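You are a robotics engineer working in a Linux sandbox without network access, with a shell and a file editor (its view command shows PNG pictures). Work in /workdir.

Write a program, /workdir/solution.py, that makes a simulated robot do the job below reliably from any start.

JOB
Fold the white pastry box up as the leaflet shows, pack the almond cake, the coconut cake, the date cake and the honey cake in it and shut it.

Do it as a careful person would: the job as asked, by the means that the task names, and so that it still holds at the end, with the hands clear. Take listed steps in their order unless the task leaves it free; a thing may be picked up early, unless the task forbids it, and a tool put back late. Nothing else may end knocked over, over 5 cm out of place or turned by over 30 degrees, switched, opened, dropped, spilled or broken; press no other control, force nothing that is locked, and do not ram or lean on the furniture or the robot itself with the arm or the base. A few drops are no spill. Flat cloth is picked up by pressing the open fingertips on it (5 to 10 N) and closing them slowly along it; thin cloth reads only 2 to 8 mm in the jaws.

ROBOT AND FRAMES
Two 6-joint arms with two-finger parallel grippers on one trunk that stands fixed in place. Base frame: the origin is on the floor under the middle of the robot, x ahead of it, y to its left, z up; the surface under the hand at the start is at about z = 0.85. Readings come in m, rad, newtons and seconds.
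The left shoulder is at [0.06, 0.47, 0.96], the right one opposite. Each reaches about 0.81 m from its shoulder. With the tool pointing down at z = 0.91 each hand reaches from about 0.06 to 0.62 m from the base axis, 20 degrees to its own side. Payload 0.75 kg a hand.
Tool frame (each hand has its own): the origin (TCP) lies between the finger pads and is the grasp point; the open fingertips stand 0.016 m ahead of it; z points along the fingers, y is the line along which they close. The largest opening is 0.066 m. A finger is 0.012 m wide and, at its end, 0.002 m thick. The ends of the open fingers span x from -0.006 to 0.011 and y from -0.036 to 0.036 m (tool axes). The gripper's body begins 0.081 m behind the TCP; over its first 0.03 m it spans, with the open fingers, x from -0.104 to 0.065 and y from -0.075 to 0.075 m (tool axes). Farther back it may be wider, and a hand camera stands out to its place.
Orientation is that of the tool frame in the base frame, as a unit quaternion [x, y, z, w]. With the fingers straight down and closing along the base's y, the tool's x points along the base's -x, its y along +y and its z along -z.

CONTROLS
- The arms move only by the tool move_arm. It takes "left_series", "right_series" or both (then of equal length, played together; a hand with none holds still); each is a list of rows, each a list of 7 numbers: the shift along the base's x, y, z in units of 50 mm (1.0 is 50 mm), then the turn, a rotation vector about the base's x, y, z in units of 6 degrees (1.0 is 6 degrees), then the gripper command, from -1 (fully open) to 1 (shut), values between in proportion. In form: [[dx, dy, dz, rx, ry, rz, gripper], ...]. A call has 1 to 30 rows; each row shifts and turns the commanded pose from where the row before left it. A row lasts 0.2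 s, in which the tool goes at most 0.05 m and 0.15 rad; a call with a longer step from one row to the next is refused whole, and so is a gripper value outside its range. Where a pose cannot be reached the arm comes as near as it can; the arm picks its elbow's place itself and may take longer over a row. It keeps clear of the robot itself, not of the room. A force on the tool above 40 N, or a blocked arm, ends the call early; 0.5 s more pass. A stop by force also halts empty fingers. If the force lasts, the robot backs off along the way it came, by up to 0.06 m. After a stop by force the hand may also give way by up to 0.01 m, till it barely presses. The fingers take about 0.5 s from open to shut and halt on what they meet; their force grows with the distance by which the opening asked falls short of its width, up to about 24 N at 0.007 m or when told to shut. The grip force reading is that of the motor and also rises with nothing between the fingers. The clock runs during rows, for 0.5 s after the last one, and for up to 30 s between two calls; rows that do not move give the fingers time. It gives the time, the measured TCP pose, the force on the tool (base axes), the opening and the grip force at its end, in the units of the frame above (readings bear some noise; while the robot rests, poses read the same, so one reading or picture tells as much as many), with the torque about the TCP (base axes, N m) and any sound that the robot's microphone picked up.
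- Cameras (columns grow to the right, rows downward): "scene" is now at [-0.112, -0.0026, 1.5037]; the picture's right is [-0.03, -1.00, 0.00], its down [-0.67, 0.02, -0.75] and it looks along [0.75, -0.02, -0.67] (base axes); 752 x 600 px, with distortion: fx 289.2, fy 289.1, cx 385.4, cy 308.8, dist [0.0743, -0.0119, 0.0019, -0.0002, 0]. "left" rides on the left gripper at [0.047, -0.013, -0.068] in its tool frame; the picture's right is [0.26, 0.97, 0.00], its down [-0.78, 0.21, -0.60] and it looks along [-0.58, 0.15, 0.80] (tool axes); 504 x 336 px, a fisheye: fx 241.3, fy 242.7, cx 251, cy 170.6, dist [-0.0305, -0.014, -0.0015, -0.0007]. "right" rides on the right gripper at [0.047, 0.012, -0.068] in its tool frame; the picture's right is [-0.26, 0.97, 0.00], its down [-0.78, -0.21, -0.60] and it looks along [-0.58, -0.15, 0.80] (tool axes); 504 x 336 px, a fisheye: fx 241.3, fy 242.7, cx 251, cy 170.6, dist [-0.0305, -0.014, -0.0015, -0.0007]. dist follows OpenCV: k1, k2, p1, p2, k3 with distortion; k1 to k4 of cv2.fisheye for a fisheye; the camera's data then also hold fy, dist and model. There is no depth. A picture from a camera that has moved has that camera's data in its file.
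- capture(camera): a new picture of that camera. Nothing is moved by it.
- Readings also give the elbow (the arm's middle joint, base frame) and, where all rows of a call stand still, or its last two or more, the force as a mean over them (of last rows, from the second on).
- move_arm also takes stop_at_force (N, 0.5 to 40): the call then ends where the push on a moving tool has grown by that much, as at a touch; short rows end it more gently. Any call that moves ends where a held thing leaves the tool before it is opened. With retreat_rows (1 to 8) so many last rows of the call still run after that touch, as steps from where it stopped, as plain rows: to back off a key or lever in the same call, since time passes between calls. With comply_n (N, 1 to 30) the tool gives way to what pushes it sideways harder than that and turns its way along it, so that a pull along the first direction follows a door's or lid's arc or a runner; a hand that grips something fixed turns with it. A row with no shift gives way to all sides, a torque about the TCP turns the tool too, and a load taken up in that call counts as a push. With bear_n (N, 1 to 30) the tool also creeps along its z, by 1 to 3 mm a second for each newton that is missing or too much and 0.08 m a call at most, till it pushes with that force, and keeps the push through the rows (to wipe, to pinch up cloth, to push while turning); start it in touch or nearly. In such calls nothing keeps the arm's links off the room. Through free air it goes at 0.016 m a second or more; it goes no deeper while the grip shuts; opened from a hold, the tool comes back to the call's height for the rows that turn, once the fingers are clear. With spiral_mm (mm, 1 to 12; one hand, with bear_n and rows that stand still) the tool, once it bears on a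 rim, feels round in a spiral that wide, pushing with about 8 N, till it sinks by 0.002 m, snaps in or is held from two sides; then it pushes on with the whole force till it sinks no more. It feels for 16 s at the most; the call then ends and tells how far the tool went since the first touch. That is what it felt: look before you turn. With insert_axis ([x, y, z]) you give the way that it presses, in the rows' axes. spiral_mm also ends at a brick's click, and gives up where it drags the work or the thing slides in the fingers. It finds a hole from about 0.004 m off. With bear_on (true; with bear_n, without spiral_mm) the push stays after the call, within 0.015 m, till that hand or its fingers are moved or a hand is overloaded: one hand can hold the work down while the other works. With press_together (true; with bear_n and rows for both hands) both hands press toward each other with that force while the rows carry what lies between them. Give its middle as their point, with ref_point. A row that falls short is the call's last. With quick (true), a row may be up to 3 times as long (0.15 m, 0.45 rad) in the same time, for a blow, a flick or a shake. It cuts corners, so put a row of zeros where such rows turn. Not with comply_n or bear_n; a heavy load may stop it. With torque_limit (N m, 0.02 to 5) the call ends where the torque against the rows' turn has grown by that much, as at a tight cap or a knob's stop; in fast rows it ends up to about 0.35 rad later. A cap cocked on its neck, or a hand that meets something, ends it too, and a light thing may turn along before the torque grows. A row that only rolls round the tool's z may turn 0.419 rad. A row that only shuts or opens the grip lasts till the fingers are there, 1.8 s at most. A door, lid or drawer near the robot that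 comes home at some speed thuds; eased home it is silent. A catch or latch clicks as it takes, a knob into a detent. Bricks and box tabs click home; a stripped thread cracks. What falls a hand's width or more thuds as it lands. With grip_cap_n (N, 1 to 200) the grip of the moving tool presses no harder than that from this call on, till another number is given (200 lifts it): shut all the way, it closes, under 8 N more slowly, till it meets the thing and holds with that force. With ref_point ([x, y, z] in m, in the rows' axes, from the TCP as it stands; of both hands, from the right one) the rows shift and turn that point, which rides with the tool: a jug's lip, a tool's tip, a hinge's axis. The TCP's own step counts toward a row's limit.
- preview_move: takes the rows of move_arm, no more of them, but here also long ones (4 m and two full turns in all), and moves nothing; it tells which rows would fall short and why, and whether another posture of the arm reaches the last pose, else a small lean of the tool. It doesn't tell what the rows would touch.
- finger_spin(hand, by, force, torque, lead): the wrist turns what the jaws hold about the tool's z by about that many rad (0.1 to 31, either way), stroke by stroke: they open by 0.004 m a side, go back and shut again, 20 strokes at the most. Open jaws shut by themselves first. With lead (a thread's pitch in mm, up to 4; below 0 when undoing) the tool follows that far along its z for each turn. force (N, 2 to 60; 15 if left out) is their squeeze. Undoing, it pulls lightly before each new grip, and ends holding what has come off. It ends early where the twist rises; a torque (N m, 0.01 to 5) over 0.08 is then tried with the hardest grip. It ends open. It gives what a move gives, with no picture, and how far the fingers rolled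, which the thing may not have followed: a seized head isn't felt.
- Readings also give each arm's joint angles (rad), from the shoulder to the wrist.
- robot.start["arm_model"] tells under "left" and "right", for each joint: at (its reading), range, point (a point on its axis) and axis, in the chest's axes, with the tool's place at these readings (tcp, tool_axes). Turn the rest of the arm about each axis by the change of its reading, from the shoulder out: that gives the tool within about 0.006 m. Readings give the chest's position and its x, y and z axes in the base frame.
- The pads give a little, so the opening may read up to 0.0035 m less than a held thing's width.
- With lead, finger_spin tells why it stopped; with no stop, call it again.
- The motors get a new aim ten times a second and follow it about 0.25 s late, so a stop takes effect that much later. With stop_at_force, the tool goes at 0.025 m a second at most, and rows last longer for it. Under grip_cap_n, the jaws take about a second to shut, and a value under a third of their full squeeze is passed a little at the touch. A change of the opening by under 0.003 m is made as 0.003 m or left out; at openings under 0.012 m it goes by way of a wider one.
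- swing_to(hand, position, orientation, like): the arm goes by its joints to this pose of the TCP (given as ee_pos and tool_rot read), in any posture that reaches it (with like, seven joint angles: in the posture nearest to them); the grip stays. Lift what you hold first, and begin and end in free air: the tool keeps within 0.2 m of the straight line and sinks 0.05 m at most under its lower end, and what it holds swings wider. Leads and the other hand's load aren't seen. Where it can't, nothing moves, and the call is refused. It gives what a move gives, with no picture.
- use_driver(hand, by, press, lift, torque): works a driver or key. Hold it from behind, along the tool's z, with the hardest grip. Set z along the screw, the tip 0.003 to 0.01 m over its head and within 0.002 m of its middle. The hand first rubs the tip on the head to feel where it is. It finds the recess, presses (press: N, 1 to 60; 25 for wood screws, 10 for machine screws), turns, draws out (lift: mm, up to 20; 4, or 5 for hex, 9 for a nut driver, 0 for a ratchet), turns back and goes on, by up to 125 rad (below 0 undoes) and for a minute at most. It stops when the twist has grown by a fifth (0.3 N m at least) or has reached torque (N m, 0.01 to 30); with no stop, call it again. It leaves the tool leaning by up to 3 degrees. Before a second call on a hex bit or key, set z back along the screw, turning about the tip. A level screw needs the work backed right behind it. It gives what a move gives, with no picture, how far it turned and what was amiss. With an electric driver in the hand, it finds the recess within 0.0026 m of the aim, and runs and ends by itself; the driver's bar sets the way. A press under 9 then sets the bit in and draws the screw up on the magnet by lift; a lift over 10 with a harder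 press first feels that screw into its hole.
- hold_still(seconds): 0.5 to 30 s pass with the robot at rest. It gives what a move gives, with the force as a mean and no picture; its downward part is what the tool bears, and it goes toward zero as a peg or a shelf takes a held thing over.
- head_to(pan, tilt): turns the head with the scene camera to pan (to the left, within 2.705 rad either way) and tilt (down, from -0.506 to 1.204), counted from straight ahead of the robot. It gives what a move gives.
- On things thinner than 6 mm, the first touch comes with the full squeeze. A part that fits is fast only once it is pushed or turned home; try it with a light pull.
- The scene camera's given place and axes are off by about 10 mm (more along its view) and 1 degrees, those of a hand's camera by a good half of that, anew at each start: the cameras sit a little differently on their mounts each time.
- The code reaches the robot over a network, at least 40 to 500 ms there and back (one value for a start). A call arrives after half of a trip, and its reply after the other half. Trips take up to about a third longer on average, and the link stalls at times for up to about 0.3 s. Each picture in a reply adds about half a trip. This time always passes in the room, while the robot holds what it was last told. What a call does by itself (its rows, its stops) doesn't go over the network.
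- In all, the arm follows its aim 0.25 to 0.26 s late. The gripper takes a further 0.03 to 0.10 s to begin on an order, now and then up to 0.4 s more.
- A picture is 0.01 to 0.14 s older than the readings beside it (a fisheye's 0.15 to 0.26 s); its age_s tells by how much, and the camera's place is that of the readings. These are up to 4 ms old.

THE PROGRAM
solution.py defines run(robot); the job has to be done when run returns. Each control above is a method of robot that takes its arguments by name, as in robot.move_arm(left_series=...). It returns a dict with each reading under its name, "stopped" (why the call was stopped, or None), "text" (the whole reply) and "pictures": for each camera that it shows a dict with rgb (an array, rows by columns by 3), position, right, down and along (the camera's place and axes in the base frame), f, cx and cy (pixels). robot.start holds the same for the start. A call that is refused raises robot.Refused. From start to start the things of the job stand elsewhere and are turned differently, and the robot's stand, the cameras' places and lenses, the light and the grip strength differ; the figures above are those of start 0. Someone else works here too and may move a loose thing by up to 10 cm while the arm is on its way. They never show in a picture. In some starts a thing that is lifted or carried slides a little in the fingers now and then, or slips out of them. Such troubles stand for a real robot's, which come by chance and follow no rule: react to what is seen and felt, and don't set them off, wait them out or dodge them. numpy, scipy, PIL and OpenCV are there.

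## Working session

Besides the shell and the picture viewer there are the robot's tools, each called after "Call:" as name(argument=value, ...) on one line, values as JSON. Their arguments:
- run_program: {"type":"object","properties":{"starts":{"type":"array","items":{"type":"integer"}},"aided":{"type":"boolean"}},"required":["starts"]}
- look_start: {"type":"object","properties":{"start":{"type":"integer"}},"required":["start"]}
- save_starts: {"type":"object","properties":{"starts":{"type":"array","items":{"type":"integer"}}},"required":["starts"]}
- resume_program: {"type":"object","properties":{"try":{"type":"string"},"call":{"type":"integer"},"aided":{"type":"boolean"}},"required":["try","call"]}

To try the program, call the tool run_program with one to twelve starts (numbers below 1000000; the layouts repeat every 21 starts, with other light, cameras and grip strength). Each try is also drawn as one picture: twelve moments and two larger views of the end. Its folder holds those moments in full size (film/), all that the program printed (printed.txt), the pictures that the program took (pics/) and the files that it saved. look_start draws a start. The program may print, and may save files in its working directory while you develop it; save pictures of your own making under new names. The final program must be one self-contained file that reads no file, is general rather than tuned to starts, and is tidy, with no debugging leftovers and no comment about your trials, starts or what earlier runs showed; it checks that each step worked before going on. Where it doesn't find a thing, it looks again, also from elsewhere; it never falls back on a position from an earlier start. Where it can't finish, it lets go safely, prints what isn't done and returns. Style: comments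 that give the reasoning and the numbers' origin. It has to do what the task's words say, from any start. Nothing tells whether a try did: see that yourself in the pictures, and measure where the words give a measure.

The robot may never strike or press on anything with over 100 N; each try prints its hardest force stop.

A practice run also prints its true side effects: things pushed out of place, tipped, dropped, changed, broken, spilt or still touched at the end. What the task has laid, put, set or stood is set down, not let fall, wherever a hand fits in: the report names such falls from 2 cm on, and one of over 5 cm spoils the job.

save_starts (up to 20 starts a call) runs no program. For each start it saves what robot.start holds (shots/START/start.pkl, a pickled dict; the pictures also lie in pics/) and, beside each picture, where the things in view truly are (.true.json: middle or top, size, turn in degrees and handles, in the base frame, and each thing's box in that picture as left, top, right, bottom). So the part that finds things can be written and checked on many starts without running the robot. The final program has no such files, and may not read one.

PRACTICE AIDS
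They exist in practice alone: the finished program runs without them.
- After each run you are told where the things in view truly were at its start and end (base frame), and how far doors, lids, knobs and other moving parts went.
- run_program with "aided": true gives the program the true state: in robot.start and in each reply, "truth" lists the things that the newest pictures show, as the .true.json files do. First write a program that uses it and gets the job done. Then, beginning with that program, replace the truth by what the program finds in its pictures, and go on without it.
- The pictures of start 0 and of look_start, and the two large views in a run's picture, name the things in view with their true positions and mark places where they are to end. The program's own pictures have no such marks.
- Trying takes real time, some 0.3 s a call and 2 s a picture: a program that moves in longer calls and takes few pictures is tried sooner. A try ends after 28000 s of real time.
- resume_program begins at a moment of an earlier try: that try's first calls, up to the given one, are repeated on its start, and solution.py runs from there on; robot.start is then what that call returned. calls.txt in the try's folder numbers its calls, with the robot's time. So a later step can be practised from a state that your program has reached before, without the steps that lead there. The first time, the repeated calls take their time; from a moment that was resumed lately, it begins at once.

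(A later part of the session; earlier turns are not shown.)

Call:
run_program(starts=[76,77,78,79,81,83,189,122])

```text
start 76: the program ran to its end; ended at 626 s after 253 calls; force stops 0; side effects: honey cake was dropped, not set down; honey cake was let fall 7 cm into its place; picture: runs/054_start76/film.png
truly, at the start (base frame, m): white pastry box middle [0.351, 0.066, 0.851], turned -109.0 degrees; almond cake middle [0.397, -0.317, 0.864], turned 16.0 degrees; white pastry box inside top [0.353, 0.066, 0.853], turned -109.0 degrees; coconut cake middle [0.438, -0.244, 0.864], turned -74.0 degrees; date cake middle [0.324, -0.276, 0.863], turned -74.0 degrees; honey cake middle [0.364, -0.203, 0.863], turned 16.0 degrees; white pastry box right side middle [0.315, -0.037, 0.851], turned to 0.0 degrees (shut 90.0, open 0.0); white pastry box front wall middle [0.257, 0.099, 0.851], turned to -0.0 degrees (shut 90.0, open 0.0); white pastry box right front ear middle [0.219, -0.003, 0.851], turned to -0.0 degrees (shut 90.0, open 0.0); white pastry box wall top middle [0.233, 0.107, 0.851], turned to -0.0 degrees (shut 90.0, open 0.0); white pastry box inner wall middle [0.209, 0.116, 0.851], turned to -0.0 degrees (shut 90.0, open 0.0); white pastry box right back ear middle [0.408, -0.069, 0.851], turned to 0.0 degrees (shut 90.0, open 0.0); white pastry box back wall middle [0.445, 0.034, 0.851], turned to -0.0 degrees (shut 90.0, open 0.0); white pastry box left side middle [0.387, 0.169, 0.851], turned to 0.0 degrees (shut 90.0, open 0.0); white pastry box left front ear middle [0.291, 0.203, 0.851], turned to 0.0 degrees (shut 90.0, open 0.0); cake salver middle [0.381, -0.26, 0.853], turned -29.0 degrees
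truly, at the end (base frame, m): white pastry box inside top [0.327, 0.046, 0.853], turned -94.0 degrees; white pastry box wall top middle [0.251, 0.051, 0.897], turned to 86.4 degrees (shut 90.0, open 0.0); white pastry box lid flap middle [0.26, 0.051, 0.876], turned to 86.3 degrees (shut 90.0, open 0.0); white pastry box front wall middle [0.248, 0.051, 0.874], turned to 89.4 degrees (shut 90.0, open 0.0); white pastry box inner wall middle [0.255, 0.051, 0.875], turned to 92.7 degrees (shut 90.0, open 0.0); white pastry box lid middle [0.332, 0.045, 0.896], turned to 93.4 degrees (shut 90.0, open 0.0); white pastry box left side middle [0.331, 0.132, 0.874], turned to 89.8 degrees (shut 90.0, open 0.0); white pastry box right lid wing middle [0.323, -0.035, 0.878], turned to 95.5 degrees (shut 90.0, open 0.0); white pastry box right side middle [0.319, -0.04, 0.874], turned to 91.4 degrees (shut 90.0, open 0.0); white pastry box back wall middle [0.402, 0.04, 0.874], turned to 87.4 degrees (shut 90.0, open 0.0); cake salver middle [0.381, -0.26, 0.853], turned -29.0 degrees; orange half middle [0.595, -0.425, 0.868], turned 83.0 degrees; orange half middle [0.68, -0.425, 0.868], turned 88.0 degrees
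truly, parts that move: white pastry box right side turns from 90 (shut) to 0 (open) degrees: 0 at the start, 0 to 160.8 on the way, 91.4 at the end; white pastry box front wall turns from 90 (shut) to 0 (open) degrees: -0 at the start, -0 to 90.7 on the way, 89.4 at the end; white pastry box right front ear turns from 90 (shut) to 0 (open) degrees: -0 at the start, -78.3 to 172 on the way, 89.6 at the end; white pastry box wall top turns from 90 (shut) to 0 (open) degrees: -0 at the start, -0 to 87.6 on the way, 86.4 at the end; white pastry box inner wall turns from 90 (shut) to 0 (open) degrees: -0 at the start, -0 to 133.9 on the way, 92.7 at the end; white pastry box right back ear turns from 90 (shut) to 0 (open) degrees: 0 at the start, -78.2 to 172 on the way, 91.5 at the end; white pastry box back wall turns from 90 (shut) to 0 (open) degrees: -0 at the start, -2.2 to 90.6 on the way, 87.4 at the end; white pastry box left side turns from 90 (shut) to 0 (open) degrees: 0 at the start, 0 to 160.9 on the way, 89.8 at the end
The box is folded, packed and shut.

start 77: the program ran to its end; ended at 506 s after 239 calls; force stops 0; side effects: none; picture: runs/054_start77/film.png
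truly, at the start (base frame, m): white pastry box middle [0.435, 0.169, 0.851], turned -82.0 degrees; almond cake middle [0.428, -0.105, 0.864], turned 106.0 degrees; white pastry box inside top [0.437, 0.169, 0.853], turned -82.0 degrees; coconut cake middle [0.355, -0.064, 0.864], turned 16.0 degrees; date cake middle [0.388, -0.178, 0.863], turned 16.0 degrees; honey cake middle [0.314, -0.138, 0.863], turned 106.0 degrees; white pastry box front wall middle [0.337, 0.155, 0.851], turned to -0.0 degrees (shut 90.0, open 0.0); white pastry box wall top middle [0.311, 0.151, 0.851], turned to 0.0 degrees (shut 90.0, open 0.0); white pastry box inner wall middle [0.286, 0.147, 0.851], turned to 0.0 degrees (shut 90.0, open 0.0); white pastry box right front ear middle [0.35, 0.046, 0.851], turned to -0.0 degrees (shut 90.0, open 0.0); white pastry box left front ear middle [0.318, 0.262, 0.851], turned to -0.0 degrees (shut 90.0, open 0.0); white pastry box right side middle [0.451, 0.061, 0.851], turned to 0.0 degrees (shut 90.0, open 0.0); cake salver middle [0.371, -0.121, 0.853], turned 61.0 degrees; white pastry box left side middle [0.419, 0.277, 0.851], turned to 0.0 degrees (shut 90.0, open 0.0); white pastry box back wall middle [0.533, 0.183, 0.851], turned to -0.0 degrees (shut 90.0, open 0.0); white pastry box right back ear middle [0.548, 0.076, 0.851], turned to 0.0 degrees (shut 90.0, open 0.0)
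truly, at the end (base frame, m): white pastry box middle [0.324, 0.106, 0.851], turned -91.0 degrees; white pastry box inside top [0.326, 0.106, 0.853], turned -91.0 degrees; white pastry box wall top middle [0.251, 0.107, 0.897], turned to 86.9 degrees (shut 90.0, open 0.0); white pastry box front wall middle [0.248, 0.107, 0.874], turned to 89.4 degrees (shut 90.0, open 0.0); white pastry box inner wall middle [0.255, 0.107, 0.875], turned to 92.1 degrees (shut 90.0, open 0.0); white pastry box lid flap middle [0.259, 0.107, 0.875], turned to 86.6 degrees (shut 90.0, open 0.0); white pastry box lid middle [0.331, 0.106, 0.895], turned to 93.2 degrees (shut 90.0, open 0.0); white pastry box left side middle [0.325, 0.193, 0.874], turned to 89.3 degrees (shut 90.0, open 0.0); cake salver middle [0.378, -0.118, 0.853], turned 63.0 degrees; white pastry box right lid wing middle [0.327, 0.026, 0.878], turned to 97.8 degrees (shut 90.0, open 0.0); white pastry box right side middle [0.323, 0.02, 0.874], turned to 90.6 degrees (shut 90.0, open 0.0); white pastry box back wall middle [0.402, 0.105, 0.874], turned to 88.3 degrees (shut 90.0, open 0.0); orange half middle [0.595, -0.325, 0.868], turned 83.0 degrees; orange half middle [0.593, -0.409, 0.868], turned 85.0 degrees; orange half middle [0.68, -0.325, 0.868], turned 88.0 degrees
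truly, parts that move: white pastry box front wall turns from 90 (shut) to 0 (open) degrees: -0 at the start, -0 to 90.6 on the way, 89.4 at the end; white pastry box wall top turns from 90 (shut) to 0 (open) degrees: 0 at the start, 0 to 88.8 on the way, 86.9 at the end; white pastry box inner wall turns from 90 (shut) to 0 (open) degrees: 0 at the start, 0 to 131.5 on the way, 92.1 at the end; white pastry box right front ear turns from 90 (shut) to 0 (open) degrees: -0 at the start, -78.1 to 172 on the way, 89.6 at the end; white pastry box left front ear turns from 90 (shut) to 0 (open) degrees: -0 at the start, -78.9 to 172 on the way, 89.6 at the end; white pastry box right side turns from 90 (shut) to 0 (open) degrees: 0 at the start, 0 to 160.7 on the way, 90.6 at the end; white pastry box left side turns from 90 (shut) to 0 (open) degrees: 0 at the start, 0 to 161.3 on the way, 89.3 at the end; white pastry box back wall turns from 90 (shut) to 0 (open) degrees: -0 at the start, -2.3 to 90.6 on the way, 88.3 at the end
The box is folded, packed and shut.

start 78: the program ran to its end; ended at 478 s after 241 calls; force stops 0; side effects: none; picture: runs/054_start78/film.png
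truly, at the start (base frame, m): white pastry box middle [0.403, 0.186, 0.851], turned -96.0 degrees; almond cake middle [0.338, -0.177, 0.864], turned -34.0 degrees; white pastry box inside top [0.405, 0.186, 0.853], turned -96.0 degrees; coconut cake middle [0.42, -0.162, 0.864], turned -124.0 degrees; date cake middle [0.322, -0.095, 0.863], turned -124.0 degrees; honey cake middle [0.405, -0.079, 0.863], turned -34.0 degrees; cake salver middle [0.371, -0.128, 0.853], turned -79.0 degrees; white pastry box right front ear middle [0.291, 0.088, 0.851], turned to -0.0 degrees (shut 90.0, open 0.0); white pastry box wall top middle [0.279, 0.199, 0.851], turned to -0.0 degrees (shut 90.0, open 0.0); white pastry box inner wall middle [0.253, 0.202, 0.851], turned to -0.0 degrees (shut 90.0, open 0.0); white pastry box front wall middle [0.304, 0.196, 0.851], turned to -0.0 degrees (shut 90.0, open 0.0); white pastry box right side middle [0.392, 0.077, 0.851], turned to 0.0 degrees (shut 90.0, open 0.0); white pastry box left front ear middle [0.313, 0.305, 0.851], turned to -0.0 degrees (shut 90.0, open 0.0); white pastry box left side middle [0.414, 0.294, 0.851], turned to 0.0 degrees (shut 90.0, open 0.0); white pastry box right back ear middle [0.49, 0.067, 0.851], turned to 0.0 degrees (shut 90.0, open 0.0); white pastry box back wall middle [0.502, 0.175, 0.851], turned to -0.0 degrees (shut 90.0, open 0.0)
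truly, at the end (base frame, m): white pastry box middle [0.323, 0.11, 0.851], turned -94.0 degrees; white pastry box inside top [0.325, 0.11, 0.853], turned -94.0 degrees; white pastry box wall top middle [0.25, 0.115, 0.897], turned to 87.0 degrees (shut 90.0, open 0.0); white pastry box front wall middle [0.247, 0.116, 0.874], turned to 89.4 degrees (shut 90.0, open 0.0); white pastry box lid flap middle [0.258, 0.115, 0.876], turned to 86.0 degrees (shut 90.0, open 0.0); white pastry box inner wall middle [0.254, 0.115, 0.875], turned to 92.1 degrees (shut 90.0, open 0.0); white pastry box lid middle [0.33, 0.109, 0.895], turned to 93.6 degrees (shut 90.0, open 0.0); cake salver middle [0.379, -0.122, 0.853], turned -79.0 degrees; white pastry box left side middle [0.33, 0.196, 0.874], turned to 89.7 degrees (shut 90.0, open 0.0); white pastry box right lid wing middle [0.322, 0.03, 0.878], turned to 97.9 degrees (shut 90.0, open 0.0); white pastry box right side middle [0.317, 0.024, 0.874], turned to 90.7 degrees (shut 90.0, open 0.0); white pastry box back wall middle [0.401, 0.104, 0.874], turned to 87.3 degrees (shut 90.0, open 0.0); orange half middle [0.595, -0.325, 0.868], turned 83.0 degrees; orange half middle [0.593, -0.409, 0.868], turned 85.0 degrees; orange half middle [0.68, -0.325, 0.868], turned 88.0 degrees; orange middle [0.551, -0.501, 0.886]
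truly, parts that move: white pastry box right front ear turns from 90 (shut) to 0 (open) degrees: -0 at the start, -78.1 to 172 on the way, 89.6 at the end; white pastry box wall top turns from 90 (shut) to 0 (open) degrees: -0 at the start, -0 to 88.8 on the way, 87 at the end; white pastry box inner wall turns from 90 (shut) to 0 (open) degrees: -0 at the start, -0 to 133.4 on the way, 92.1 at the end; white pastry box front wall turns from 90 (shut) to 0 (open) degrees: -0 at the start, -0 to 90.7 on the way, 89.4 at the end; white pastry box right side turns from 90 (shut) to 0 (open) degrees: 0 at the start, 0 to 160.7 on the way, 90.7 at the end; white pastry box left front ear turns from 90 (shut) to 0 (open) degrees: -0 at the start, -78.9 to 172 on the way, 89.6 at the end; white pastry box left side turns from 90 (shut) to 0 (open) degrees: 0 at the start, 0 to 161.5 on the way, 89.7 at the end; white pastry box right back ear turns from 90 (shut) to 0 (open) degrees: 0 at the start, -78.1 to 172 on the way, 89.4 at the end
The box is folded, packed and shut.

start 79: the program ran to its end; ended at 509 s after 234 calls; force stops 0; side effects: none; picture: runs/054_start79/film.png
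truly, at the start (base frame, m): white pastry box middle [0.442, 0.144, 0.851], turned -61.0 degrees; almond cake middle [0.453, -0.058, 0.864], turned -156.0 degrees; white pastry box inside top [0.443, 0.145, 0.853], turned -61.0 degrees; coconut cake middle [0.423, -0.137, 0.864], turned 114.0 degrees; date cake middle [0.532, -0.088, 0.863], turned 114.0 degrees; honey cake middle [0.502, -0.166, 0.863], turned -156.0 degrees; white pastry box inner wall middle [0.31, 0.07, 0.851], turned to 0.0 degrees (shut 90.0, open 0.0); white pastry box wall top middle [0.333, 0.083, 0.851], turned to 0.0 degrees (shut 90.0, open 0.0); white pastry box front wall middle [0.355, 0.095, 0.851], turned to -0.0 degrees (shut 90.0, open 0.0); white pastry box left front ear middle [0.3, 0.189, 0.851], turned to -0.0 degrees (shut 90.0, open 0.0); white pastry box right front ear middle [0.406, -0.001, 0.851], turned to -0.0 degrees (shut 90.0, open 0.0); white pastry box left side middle [0.389, 0.239, 0.851], turned to 0.0 degrees (shut 90.0, open 0.0); white pastry box right side middle [0.495, 0.049, 0.851], turned to 0.0 degrees (shut 90.0, open 0.0); cake salver middle [0.478, -0.112, 0.853], turned 159.0 degrees; white pastry box back wall middle [0.529, 0.192, 0.851], turned to 0.0 degrees (shut 90.0, open 0.0); white pastry box left back ear middle [0.475, 0.287, 0.851], turned to 0.0 degrees (shut 90.0, open 0.0)
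truly, at the end (base frame, m): white pastry box middle [0.322, 0.101, 0.851], turned -91.0 degrees; white pastry box inside top [0.324, 0.101, 0.853], turned -91.0 degrees; white pastry box wall top middle [0.249, 0.103, 0.897], turned to 87.1 degrees (shut 90.0, open 0.0); white pastry box lid flap middle [0.257, 0.103, 0.879], turned to 87.0 degrees (shut 90.0, open 0.0); white pastry box front wall middle [0.245, 0.103, 0.874], turned to 89.3 degrees (shut 90.0, open 0.0); white pastry box lid middle [0.329, 0.101, 0.897], turned to 92.5 degrees (shut 90.0, open 0.0); white pastry box left lid wing middle [0.328, 0.183, 0.88], turned to 90.7 degrees (shut 90.0, open 0.0); white pastry box left side middle [0.324, 0.188, 0.874], turned to 89.5 degrees (shut 90.0, open 0.0); cake salver middle [0.496, -0.104, 0.853], turned 159.0 degrees; white pastry box right lid wing middle [0.325, 0.022, 0.88], turned to 97.9 degrees (shut 90.0, open 0.0); white pastry box right side middle [0.321, 0.015, 0.874], turned to 89.2 degrees (shut 90.0, open 0.0); white pastry box back wall middle [0.4, 0.1, 0.874], turned to 87.2 degrees (shut 90.0, open 0.0); orange half middle [0.595, -0.325, 0.868], turned 83.0 degrees; orange half middle [0.68, -0.325, 0.868], turned 88.0 degrees; orange half middle [0.593, -0.409, 0.868], turned 85.0 degrees; orange half middle [0.678, -0.41, 0.868], turned 82.0 degrees
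truly, parts that move: white pastry box inner wall turns from 90 (shut) to 0 (open) degrees: 0 at the start, 0 to 129.8 on the way, 92 at the end; white pastry box wall top turns from 90 (shut) to 0 (open) degrees: 0 at the start, 0 to 88.8 on the way, 87.1 at the end; white pastry box front wall turns from 90 (shut) to 0 (open) degrees: -0 at the start, -0 to 90.6 on the way, 89.3 at the end; white pastry box left front ear turns from 90 (shut) to 0 (open) degrees: -0 at the start, -78.9 to 172 on the way, 89.6 at the end; white pastry box right front ear turns from 90 (shut) to 0 (open) degrees: -0 at the start, -75 to 172 on the way, 89.6 at the end; white pastry box left side turns from 90 (shut) to 0 (open) degrees: 0 at the start, 0 to 161.3 on the way, 89.5 at the end; white pastry box right side turns from 90 (shut) to 0 (open) degrees: 0 at the start, 0 to 159.8 on the way, 89.2 at the end; white pastry box back wall turns from 90 (shut) to 0 (open) degrees: 0 at the start, -2.3 to 90.5 on the way, 87.2 at the end
The box is folded, packed and shut.

start 81: the program ran to its end; ended at 645 s after 308 calls; force stops 8, the hardest at 42 N; side effects: none; picture: runs/054_start81/film.png
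truly, at the start (base frame, m): white pastry box middle [0.369, 0.182, 0.851], turned -122.0 degrees; almond cake middle [0.434, -0.144, 0.864], turned 76.0 degrees; white pastry box inside top [0.37, 0.182, 0.853], turned -122.0 degrees; coconut cake middle [0.391, -0.072, 0.864], turned -14.0 degrees; date cake middle [0.362, -0.187, 0.863], turned -14.0 degrees; honey cake middle [0.319, -0.115, 0.863], turned 76.0 degrees; white pastry box right side middle [0.31, 0.09, 0.851], turned to 0.0 degrees (shut 90.0, open 0.0); white pastry box front wall middle [0.285, 0.236, 0.851], turned to -0.0 degrees (shut 90.0, open 0.0); white pastry box right front ear middle [0.225, 0.145, 0.851], turned to -0.0 degrees (shut 90.0, open 0.0); cake salver middle [0.376, -0.13, 0.853], turned 31.0 degrees; white pastry box wall top middle [0.263, 0.25, 0.851], turned to -0.0 degrees (shut 90.0, open 0.0); white pastry box right back ear middle [0.394, 0.038, 0.851], turned to 0.0 degrees (shut 90.0, open 0.0); white pastry box back wall middle [0.453, 0.129, 0.851], turned to -0.0 degrees (shut 90.0, open 0.0); white pastry box inner wall middle [0.242, 0.263, 0.851], turned to -0.0 degrees (shut 90.0, open 0.0); white pastry box left side middle [0.428, 0.275, 0.851], turned to 0.0 degrees (shut 90.0, open 0.0); white pastry box left front ear middle [0.342, 0.329, 0.851], turned to -0.0 degrees (shut 90.0, open 0.0)
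truly, at the end (base frame, m): white pastry box middle [0.327, 0.113, 0.851], turned -90.0 degrees; white pastry box inside top [0.328, 0.113, 0.853], turned -90.0 degrees; white pastry box wall top middle [0.253, 0.113, 0.897], turned to 90.5 degrees (shut 90.0, open 0.0); white pastry box front wall middle [0.25, 0.113, 0.874], turned to 89.4 degrees (shut 90.0, open 0.0); white pastry box inner wall middle [0.257, 0.113, 0.874], turned to 88.6 degrees (shut 90.0, open 0.0); white pastry box lid flap middle [0.261, 0.113, 0.872], turned to 85.3 degrees (shut 90.0, open 0.0); white pastry box lid middle [0.333, 0.113, 0.893], turned to 94.5 degrees (shut 90.0, open 0.0); white pastry box left side middle [0.327, 0.199, 0.874], turned to 90.9 degrees (shut 90.0, open 0.0); cake salver middle [0.385, -0.123, 0.853], turned 32.0 degrees; white pastry box right lid wing middle [0.331, 0.033, 0.876], turned to 98.3 degrees (shut 90.0, open 0.0); white pastry box right side middle [0.326, 0.026, 0.874], turned to 89.6 degrees (shut 90.0, open 0.0); white pastry box back wall middle [0.404, 0.112, 0.874], turned to 88.1 degrees (shut 90.0, open 0.0); orange half middle [0.595, -0.325, 0.868], turned 84.0 degrees; orange half middle [0.593, -0.409, 0.868], turned 85.0 degrees; orange half middle [0.68, -0.324, 0.868], turned 88.0 degrees; orange middle [0.551, -0.5, 0.886]
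truly, parts that move: white pastry box right side turns from 90 (shut) to 0 (open) degrees: 0 at the start, 0 to 160.4 on the way, 89.6 at the end; white pastry box front wall turns from 90 (shut) to 0 (open) degrees: -0 at the start, -0 to 90.6 on the way, 89.4 at the end; white pastry box right front ear turns from 90 (shut) to 0 (open) degrees: -0 at the start, -76.9 to 172 on the way, 89.6 at the end; white pastry box wall top turns from 90 (shut) to 0 (open) degrees: -0 at the start, -0 to 92.5 on the way, 90.5 at the end; white pastry box right back ear turns from 90 (shut) to 0 (open) degrees: 0 at the start, -76.9 to 172 on the way, 89.4 at the end; white pastry box back wall turns from 90 (shut) to 0 (open) degrees: -0 at the start, -2.4 to 90.6 on the way, 88.1 at the end; white pastry box inner wall turns from 90 (shut) to 0 (open) degrees: -0 at the start, -0 to 124 on the way, 88.6 at the end; white pastry box left side turns from 90 (shut) to 0 (open) degrees: 0 at the start, 0 to 147.5 on the way, 90.9 at the end
The box is folded, packed and shut.

start 83: the program ran to its end; ended at 491 s after 245 calls; force stops 0; side effects: none; picture: runs/054_start83/film.png
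truly, at the start (base frame, m): white pastry box middle [0.36, 0.277, 0.851], turned -88.0 degrees; almond cake middle [0.458, 0.008, 0.864], turned -135.0 degrees; white pastry box inside top [0.362, 0.277, 0.853], turned -88.0 degrees; coconut cake middle [0.458, -0.076, 0.864], turned 135.0 degrees; date cake middle [0.542, 0.008, 0.863], turned 135.0 degrees; honey cake middle [0.542, -0.076, 0.863], turned -135.0 degrees; white pastry box right side middle [0.363, 0.168, 0.851], turned to 0.0 degrees (shut 90.0, open 0.0); white pastry box right back ear middle [0.462, 0.171, 0.851], turned to 0.0 degrees (shut 90.0, open 0.0); white pastry box right front ear middle [0.262, 0.165, 0.851], turned to 0.0 degrees (shut 90.0, open 0.0); white pastry box back wall middle [0.459, 0.28, 0.851], turned to -0.0 degrees (shut 90.0, open 0.0); white pastry box front wall middle [0.261, 0.274, 0.851], turned to -0.0 degrees (shut 90.0, open 0.0); white pastry box wall top middle [0.235, 0.274, 0.851], turned to -0.0 degrees (shut 90.0, open 0.0); white pastry box inner wall middle [0.21, 0.273, 0.851], turned to -0.0 degrees (shut 90.0, open 0.0); white pastry box left side middle [0.357, 0.386, 0.851], turned to 0.0 degrees (shut 90.0, open 0.0); white pastry box right lid wing middle [0.559, 0.184, 0.851], turned to 0.0 degrees (shut 90.0, open 0.0); white pastry box left back ear middle [0.456, 0.389, 0.851], turned to 0.0 degrees (shut 90.0, open 0.0)
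truly, at the end (base frame, m): white pastry box middle [0.325, 0.109, 0.851], turned -90.0 degrees; white pastry box inside top [0.327, 0.109, 0.853], turned -90.0 degrees; white pastry box wall top middle [0.252, 0.109, 0.897], turned to 86.0 degrees (shut 90.0, open 0.0); white pastry box front wall middle [0.249, 0.109, 0.874], turned to 89.4 degrees (shut 90.0, open 0.0); white pastry box inner wall middle [0.256, 0.109, 0.875], turned to 93.1 degrees (shut 90.0, open 0.0); white pastry box lid flap middle [0.26, 0.109, 0.875], turned to 85.6 degrees (shut 90.0, open 0.0); white pastry box lid middle [0.332, 0.109, 0.895], turned to 94.1 degrees (shut 90.0, open 0.0); white pastry box left side middle [0.325, 0.196, 0.874], turned to 89.6 degrees (shut 90.0, open 0.0); cake salver middle [0.509, -0.029, 0.853], turned -180.0 degrees; white pastry box right lid wing middle [0.331, 0.03, 0.878], turned to 97.8 degrees (shut 90.0, open 0.0); white pastry box right side middle [0.326, 0.023, 0.874], turned to 89.5 degrees (shut 90.0, open 0.0); white pastry box back wall middle [0.403, 0.11, 0.874], turned to 87.4 degrees (shut 90.0, open 0.0); orange half middle [0.595, -0.225, 0.868], turned 83.0 degrees; orange half middle [0.68, -0.225, 0.868], turned 88.0 degrees; orange half middle [0.593, -0.309, 0.868], turned 85.0 degrees; orange half middle [0.678, -0.31, 0.868], turned 82.0 degrees
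truly, parts that move: white pastry box right side turns from 90 (shut) to 0 (open) degrees: 0 at the start, 0 to 161.3 on the way, 89.5 at the end; white pastry box right back ear turns from 90 (shut) to 0 (open) degrees: 0 at the start, -78.9 to 172 on the way, 89.5 at the end; white pastry box right front ear turns from 90 (shut) to 0 (open) degrees: 0 at the start, -78.9 to 172 on the way, 89.6 at the end; white pastry box back wall turns from 90 (shut) to 0 (open) degrees: -0 at the start, -2.4 to 90.6 on the way, 87.4 at the end; white pastry box front wall turns from 90 (shut) to 0 (open) degrees: -0 at the start, -0 to 90.6 on the way, 89.4 at the end; white pastry box wall top turns from 90 (shut) to 0 (open) degrees: -0 at the start, -0 to 87.8 on the way, 86 at the end; white pastry box inner wall turns from 90 (shut) to 0 (open) degrees: -0 at the start, -0 to 132.5 on the way, 93.1 at the end; white pastry box left side turns from 90 (shut) to 0 (open) degrees: 0 at the start, 0 to 161.2 on the way, 89.6 at the end
The box is folded, packed and shut.

start 189: the program ran to its end; ended at 446 s after 236 calls; force stops 0; side effects: none; picture: runs/054_start189/film.png
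truly, at the start (base frame, m): white pastry box middle [0.41, 0.189, 0.851], turned -94.0 degrees; almond cake middle [0.371, -0.217, 0.864], turned -14.0 degrees; white pastry box inside top [0.412, 0.189, 0.853], turned -94.0 degrees; coconut cake middle [0.443, -0.173, 0.864], turned -104.0 degrees; date cake middle [0.327, -0.145, 0.863], turned -104.0 degrees; honey cake middle [0.399, -0.101, 0.863], turned -14.0 degrees; white pastry box right front ear middle [0.301, 0.088, 0.851], turned to -0.0 degrees (shut 90.0, open 0.0); cake salver middle [0.385, -0.159, 0.853], turned -59.0 degrees; white pastry box wall top middle [0.285, 0.198, 0.851], turned to -0.0 degrees (shut 90.0, open 0.0); white pastry box inner wall middle [0.26, 0.2, 0.851], turned to -0.0 degrees (shut 90.0, open 0.0); white pastry box front wall middle [0.311, 0.196, 0.851], turned to -0.0 degrees (shut 90.0, open 0.0); white pastry box right side middle [0.402, 0.08, 0.851], turned to 0.0 degrees (shut 90.0, open 0.0); white pastry box left front ear middle [0.316, 0.305, 0.851], turned to -0.0 degrees (shut 90.0, open 0.0); white pastry box right back ear middle [0.5, 0.073, 0.851], turned to 0.0 degrees (shut 90.0, open 0.0); white pastry box left side middle [0.418, 0.298, 0.851], turned to 0.0 degrees (shut 90.0, open 0.0); white pastry box back wall middle [0.509, 0.182, 0.851], turned to -0.0 degrees (shut 90.0, open 0.0)
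truly, at the end (base frame, m): white pastry box middle [0.321, 0.107, 0.851], turned -89.0 degrees; white pastry box inside top [0.323, 0.107, 0.853], turned -89.0 degrees; white pastry box wall top middle [0.248, 0.106, 0.897], turned to 85.8 degrees (shut 90.0, open 0.0); white pastry box front wall middle [0.244, 0.106, 0.874], turned to 89.4 degrees (shut 90.0, open 0.0); white pastry box inner wall middle [0.252, 0.106, 0.875], turned to 93.3 degrees (shut 90.0, open 0.0); white pastry box lid flap middle [0.256, 0.106, 0.874], turned to 85.2 degrees (shut 90.0, open 0.0); white pastry box lid middle [0.328, 0.107, 0.894], turned to 94.4 degrees (shut 90.0, open 0.0); white pastry box left side middle [0.32, 0.193, 0.874], turned to 89.6 degrees (shut 90.0, open 0.0); white pastry box right lid wing middle [0.327, 0.027, 0.877], turned to 97.6 degrees (shut 90.0, open 0.0); white pastry box right side middle [0.322, 0.02, 0.874], turned to 90.8 degrees (shut 90.0, open 0.0); cake salver middle [0.385, -0.159, 0.853], turned -59.0 degrees; white pastry box back wall middle [0.399, 0.108, 0.874], turned to 87.4 degrees (shut 90.0, open 0.0); orange half middle [0.595, -0.325, 0.868], turned 83.0 degrees; orange half middle [0.68, -0.325, 0.868], turned 88.0 degrees; orange half middle [0.593, -0.409, 0.868], turned 85.0 degrees
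truly, parts that move: white pastry box right front ear turns from 90 (shut) to 0 (open) degrees: -0 at the start, -78.9 to 172 on the way, 89.6 at the end; white pastry box wall top turns from 90 (shut) to 0 (open) degrees: -0 at the start, -0 to 88 on the way, 85.8 at the end; white pastry box inner wall turns from 90 (shut) to 0 (open) degrees: -0 at the start, -0 to 133.8 on the way, 93.3 at the end; white pastry box front wall turns from 90 (shut) to 0 (open) degrees: -0 at the start, -0 to 90.7 on the way, 89.4 at the end; white pastry box right side turns from 90 (shut) to 0 (open) degrees: 0 at the start, 0 to 161.3 on the way, 90.8 at the end; white pastry box left front ear turns from 90 (shut) to 0 (open) degrees: -0 at the start, -78.9 to 172 on the way, 89.6 at the end; white pastry box right back ear turns from 90 (shut) to 0 (open) degrees: 0 at the start, -78.9 to 172 on the way, 89.4 at the end; white pastry box left side turns from 90 (shut) to 0 (open) degrees: 0 at the start, 0 to 161.4 on the way, 89.6 at the end
The box is folded, packed and shut.

start 122: the program ran to its end; ended at 539 s after 260 calls; force stops 0; side effects: none; picture: runs/054_start122/film.png
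truly, at the start (base frame, m): white pastry box middle [0.431, 0.286, 0.851], turned -103.0 degrees; almond cake middle [0.483, -0.041, 0.864], turned 130.0 degrees; white pastry box inside top [0.432, 0.286, 0.853], turned -103.0 degrees; coconut cake middle [0.399, -0.033, 0.864], turned 40.0 degrees; date cake middle [0.475, -0.124, 0.863], turned 40.0 degrees; honey cake middle [0.391, -0.117, 0.863], turned 130.0 degrees; white pastry box right front ear middle [0.307, 0.203, 0.851], turned to -0.0 degrees (shut 90.0, open 0.0); white pastry box right side middle [0.406, 0.18, 0.851], turned to 0.0 degrees (shut 90.0, open 0.0); cake salver middle [0.437, -0.079, 0.853], turned 85.0 degrees; white pastry box front wall middle [0.334, 0.309, 0.851], turned to -0.0 degrees (shut 90.0, open 0.0); white pastry box wall top middle [0.309, 0.315, 0.851], turned to -0.0 degrees (shut 90.0, open 0.0); white pastry box inner wall middle [0.284, 0.321, 0.851], turned to -0.0 degrees (shut 90.0, open 0.0); white pastry box right back ear middle [0.502, 0.157, 0.851], turned to 0.0 degrees (shut 90.0, open 0.0); white pastry box back wall middle [0.527, 0.263, 0.851], turned to -0.0 degrees (shut 90.0, open 0.0); white pastry box left front ear middle [0.357, 0.416, 0.851], turned to -0.0 degrees (shut 90.0, open 0.0); white pastry box right lid wing middle [0.599, 0.145, 0.851], turned to 0.0 degrees (shut 90.0, open 0.0)
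truly, at the end (base frame, m): white pastry box inside top [0.357, 0.118, 0.853], turned -91.0 degrees; white pastry box wall top middle [0.282, 0.119, 0.897], turned to 85.9 degrees (shut 90.0, open 0.0); white pastry box front wall middle [0.278, 0.119, 0.874], turned to 89.4 degrees (shut 90.0, open 0.0); white pastry box inner wall middle [0.286, 0.119, 0.875], turned to 93.2 degrees (shut 90.0, open 0.0); white pastry box lid flap middle [0.29, 0.119, 0.873], turned to 85.1 degrees (shut 90.0, open 0.0); white pastry box lid middle [0.362, 0.118, 0.894], turned to 94.6 degrees (shut 90.0, open 0.0); white pastry box left side middle [0.357, 0.204, 0.874], turned to 90.1 degrees (shut 90.0, open 0.0); cake salver middle [0.443, -0.075, 0.853], turned 88.0 degrees; white pastry box right side middle [0.354, 0.032, 0.874], turned to 91.6 degrees (shut 90.0, open 0.0); white pastry box right lid wing middle [0.359, 0.038, 0.877], turned to 97.9 degrees (shut 90.0, open 0.0); white pastry box back wall middle [0.433, 0.117, 0.874], turned to 87.4 degrees (shut 90.0, open 0.0); orange half middle [0.645, -0.175, 0.868], turned 84.0 degrees; orange half middle [0.643, -0.259, 0.868], turned 85.0 degrees; orange middle [0.601, -0.35, 0.886]; orange half middle [0.73, -0.174, 0.868], turned 88.0 degrees; orange half middle [0.728, -0.259, 0.868], turned 82.0 degrees
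truly, parts that move: white pastry box right front ear turns from 90 (shut) to 0 (open) degrees: -0 at the start, -78.7 to 172 on the way, 89.6 at the end; white pastry box right side turns from 90 (shut) to 0 (open) degrees: 0 at the start, 0 to 160.9 on the way, 91.6 at the end; white pastry box front wall turns from 90 (shut) to 0 (open) degrees: -0 at the start, -0 to 90.7 on the way, 89.4 at the end; white pastry box wall top turns from 90 (shut) to 0 (open) degrees: -0 at the start, -0 to 87.7 on the way, 85.9 at the end; white pastry box inner wall turns from 90 (shut) to 0 (open) degrees: -0 at the start, -0 to 133.4 on the way, 93.2 at the end; white pastry box right back ear turns from 90 (shut) to 0 (open) degrees: 0 at the start, -78.6 to 172 on the way, 89.5 at the end; white pastry box back wall turns from 90 (shut) to 0 (open) degrees: -0 at the start, -2.5 to 90.5 on the way, 87.4 at the end; white pastry box left front ear turns from 90 (shut) to 0 (open) degrees: -0 at the start, -78.9 to 172 on the way, 89.6 at the end
The box is folded, packed and shut.
```

```bash
cd /workdir; ls runs/054_start76 | head; wc -l runs/054_start76/calls.txt; sed -n 190,225p runs/054_start76/calls.txt | cut -c1-220
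```

```text
calls.txt
film
film.png
pics
printed.txt
solution.py
253 runs/054_start76/calls.txt
190 472.8 s move_arm
191 475.4 s move_arm
192 477.0 s move_arm
193 479.9 s move_arm
194 484.4 s move_arm
195 484.9 s capture
196 488.7 s move_arm
197 489.3 s capture
198 490.1 s capture
199 494.9 s move_arm
200 495.5 s capture
201 497.6 s move_arm
202 501.1 s move_arm
203 504.9 s move_arm
204 507.4 s move_arm
205 509.1 s move_arm
206 510.9 s move_arm
207 515.5 s move_arm
208 516.0 s capture
209 519.6 s move_arm
210 520.1 s capture
211 521.0 s capture
212 525.9 s move_arm
213 526.5 s capture
214 528.8 s move_arm
215 530.2 s move_arm
216 531.5 s move_arm
217 536.0 s move_arm
218 536.5 s capture
219 537.3 s capture
220 542.1 s move_arm
221 542.7 s capture
222 544.9 s move_arm
223 548.9 s move_arm
224 553.1 s move_arm
225 554.7 s move_arm
```

View /workdir/runs/054_start76/film.png

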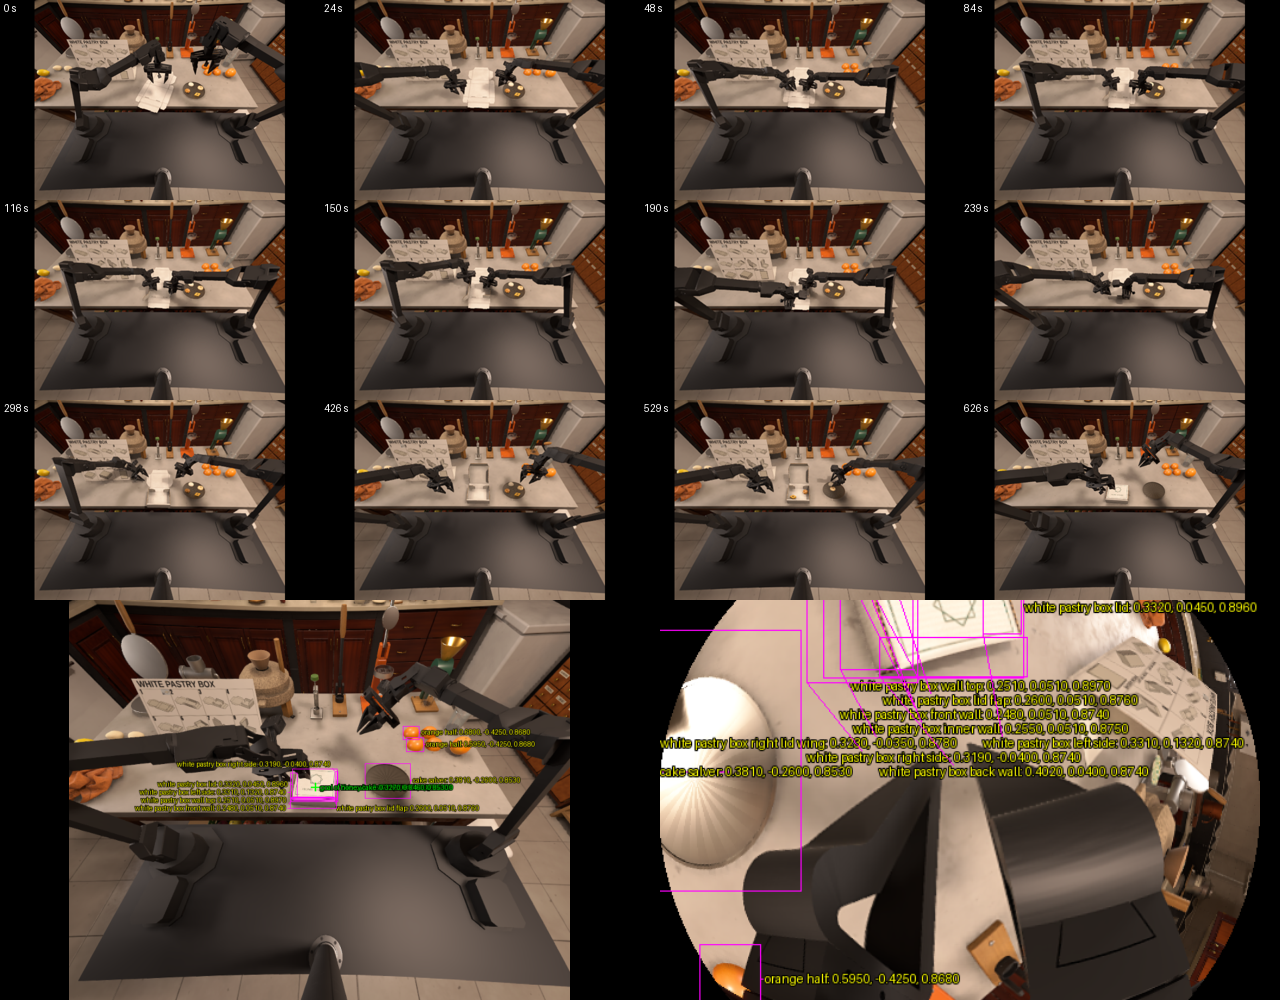

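```bash
cd /workdir; sed -n 160,253p runs/054_start76/calls.txt | awk '{printf "%s:%s:%s ", $1,$2,substr($4,1,1)} END{print ""}'; ls runs/054_start76/pics | grep png | tr '\n' ' ' | tail -c 900; echo; cat dev/pics.py | head -30
```

```text
160:396.4:c 161:404.3:m 162:406.0:m 163:408.9:m 164:409.4:c 165:412.6:m 166:414.6:m 167:416.9:m 168:417.4:c 169:420.3:m 170:423.2:m 171:423.8:c 172:426.0:m 173:426.5:c 174:428.2:c 175:436.0:m 176:436.6:c 177:439.4:m 178:442.8:m 179:447.2:m 180:448.8:m 181:450.2:m 182:452.1:m 183:456.8:m 184:457.2:c 185:458.2:c 186:463.0:m 187:463.6:c 188:465.8:m 189:469.2:m 190:472.8:m 191:475.4:m 192:477.0:m 193:479.9:m 194:484.4:m 195:484.9:c 196:488.7:m 197:489.3:c 198:490.1:c 199:494.9:m 200:495.5:c 201:497.6:m 202:501.1:m 203:504.9:m 204:507.4:m 205:509.1:m 206:510.9:m 207:515.5:m 208:516.0:c 209:519.6:m 210:520.1:c 211:521.0:c 212:525.9:m 213:526.5:c 214:528.8:m 215:530.2:m 216:531.5:m 217:536.0:m 218:536.5:c 219:537.3:c 220:542.1:m 221:542.7:c 222:544.9:m 223:548.9:m 224:553.1:m 225:554.7:m 226:556.3:m 227:558.5:m 228:563.0:m 229:563.5:c 230:564.4:c 231:569.3:m 232:569.8:c 233:572.0:m 234:575.4:m 235:579.5:m 236:581.2:m 237:582.7:m 238:584.6:m 239:588.3:m 240:590.8:m 241:591.3:c 242:596.6:m 243:600.9:m 244:605.2:m 245:607.0:m 246:609.5:m 247:611.4:m 248:613.0:m 249:615.9:m 250:617.9:m 251:622.2:m 252:622.8:c 253:625.8:m 
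000_left.png 000_right.png 000_scene.png 003_left.png 004_right.png 007_right.png 011_left.png 015_left.png 030_left.png 039_left.png 044_right.png 060_right.png 068_right.png 073_right.png 076_left.png 086_left.png 091_left.png 093_left.png 098_left.png 103_left.png 112_right.png 120_left.png 133_left.png 134_right.png 140_left.png 141_right.png 143_left.png 152_left.png 154_left.png 157_left.png 166_left.png 168_right.png 170_right.png 179_right.png 181_left.png 190_left.png 198_left.png 203_left.png 207_left.png 210_right.png 213_right.png 214_left.png 216_right.png 225_right.png 226_left.png 228_right.png 237_right.png 239_right.png 240_left.png 242_right.png 251_right.png 253_right.png 254_left.png 256_right.png 262_right.png 263_left.png 265_right.png 274_right.png 275_left.png 277_right.png 287_left.png 299_left.png 
import sys,glob,cv2,numpy as np
# usage: pics.py cols scale run:idx[,idx][:x0,y0,x1,y1] ...   (idx = k-th picture taken by the program, or a file stem)
cols,scale=int(sys.argv[1]),float(sys.argv[2]); ims=[]
for a in sys.argv[3:]:
    p=a.split(':'); d=glob.glob(f'/workdir/runs/{p[0]}')[0]
    fs=[f for f in sorted(glob.glob(d+'/pics/*.png')) if '/000_' not in f]
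    for i in p[1].split(','):
        if i[0]=='f': f=sorted(glob.glob(d+'/film/*.png'))[int(i[1:])]
        else: f=fs[int(i)] if i.lstrip('-').isdigit() else f'{d}/pics/{i}.png'
        im=cv2.imread(f)
        if len(p)>2: x0,y0,x1,y1=map(int,p[2].split(',')); im=im[y0:y1,x0:x1]
        im=cv2.resize(im,None,fx=scale,fy=scale,interpolation=cv2.INTER_CUBIC)
        cv2.putText(im,p[0][-7:]+' '+i+' '+f.split('/')[-1][:-4],(4,14),0,0.5,(0,255,0),1); ims.append(im)
h=max(i.shape[0] for i in ims); w=max(i.shape[1] for i in ims)
ims=[cv2.copyMakeBorder(i,0,h-i.shape[0],0,w-i.shape[1],0) for i in ims]
while len(ims)%cols: ims.append(ims[0]*0)
cv2.imwrite('/workdir/v/a.png',np.vstack([np.hstack(ims[i:i+cols]) for i in range(0,len(ims),cols)]))
```

```bash
cd /workdir; python3 dev/pics.py 3 0.8 054_start76:228_right,237_right,239_right,240_left,242_right,251_right,253_right,254_left,256_right
```

```text
(no output)
```

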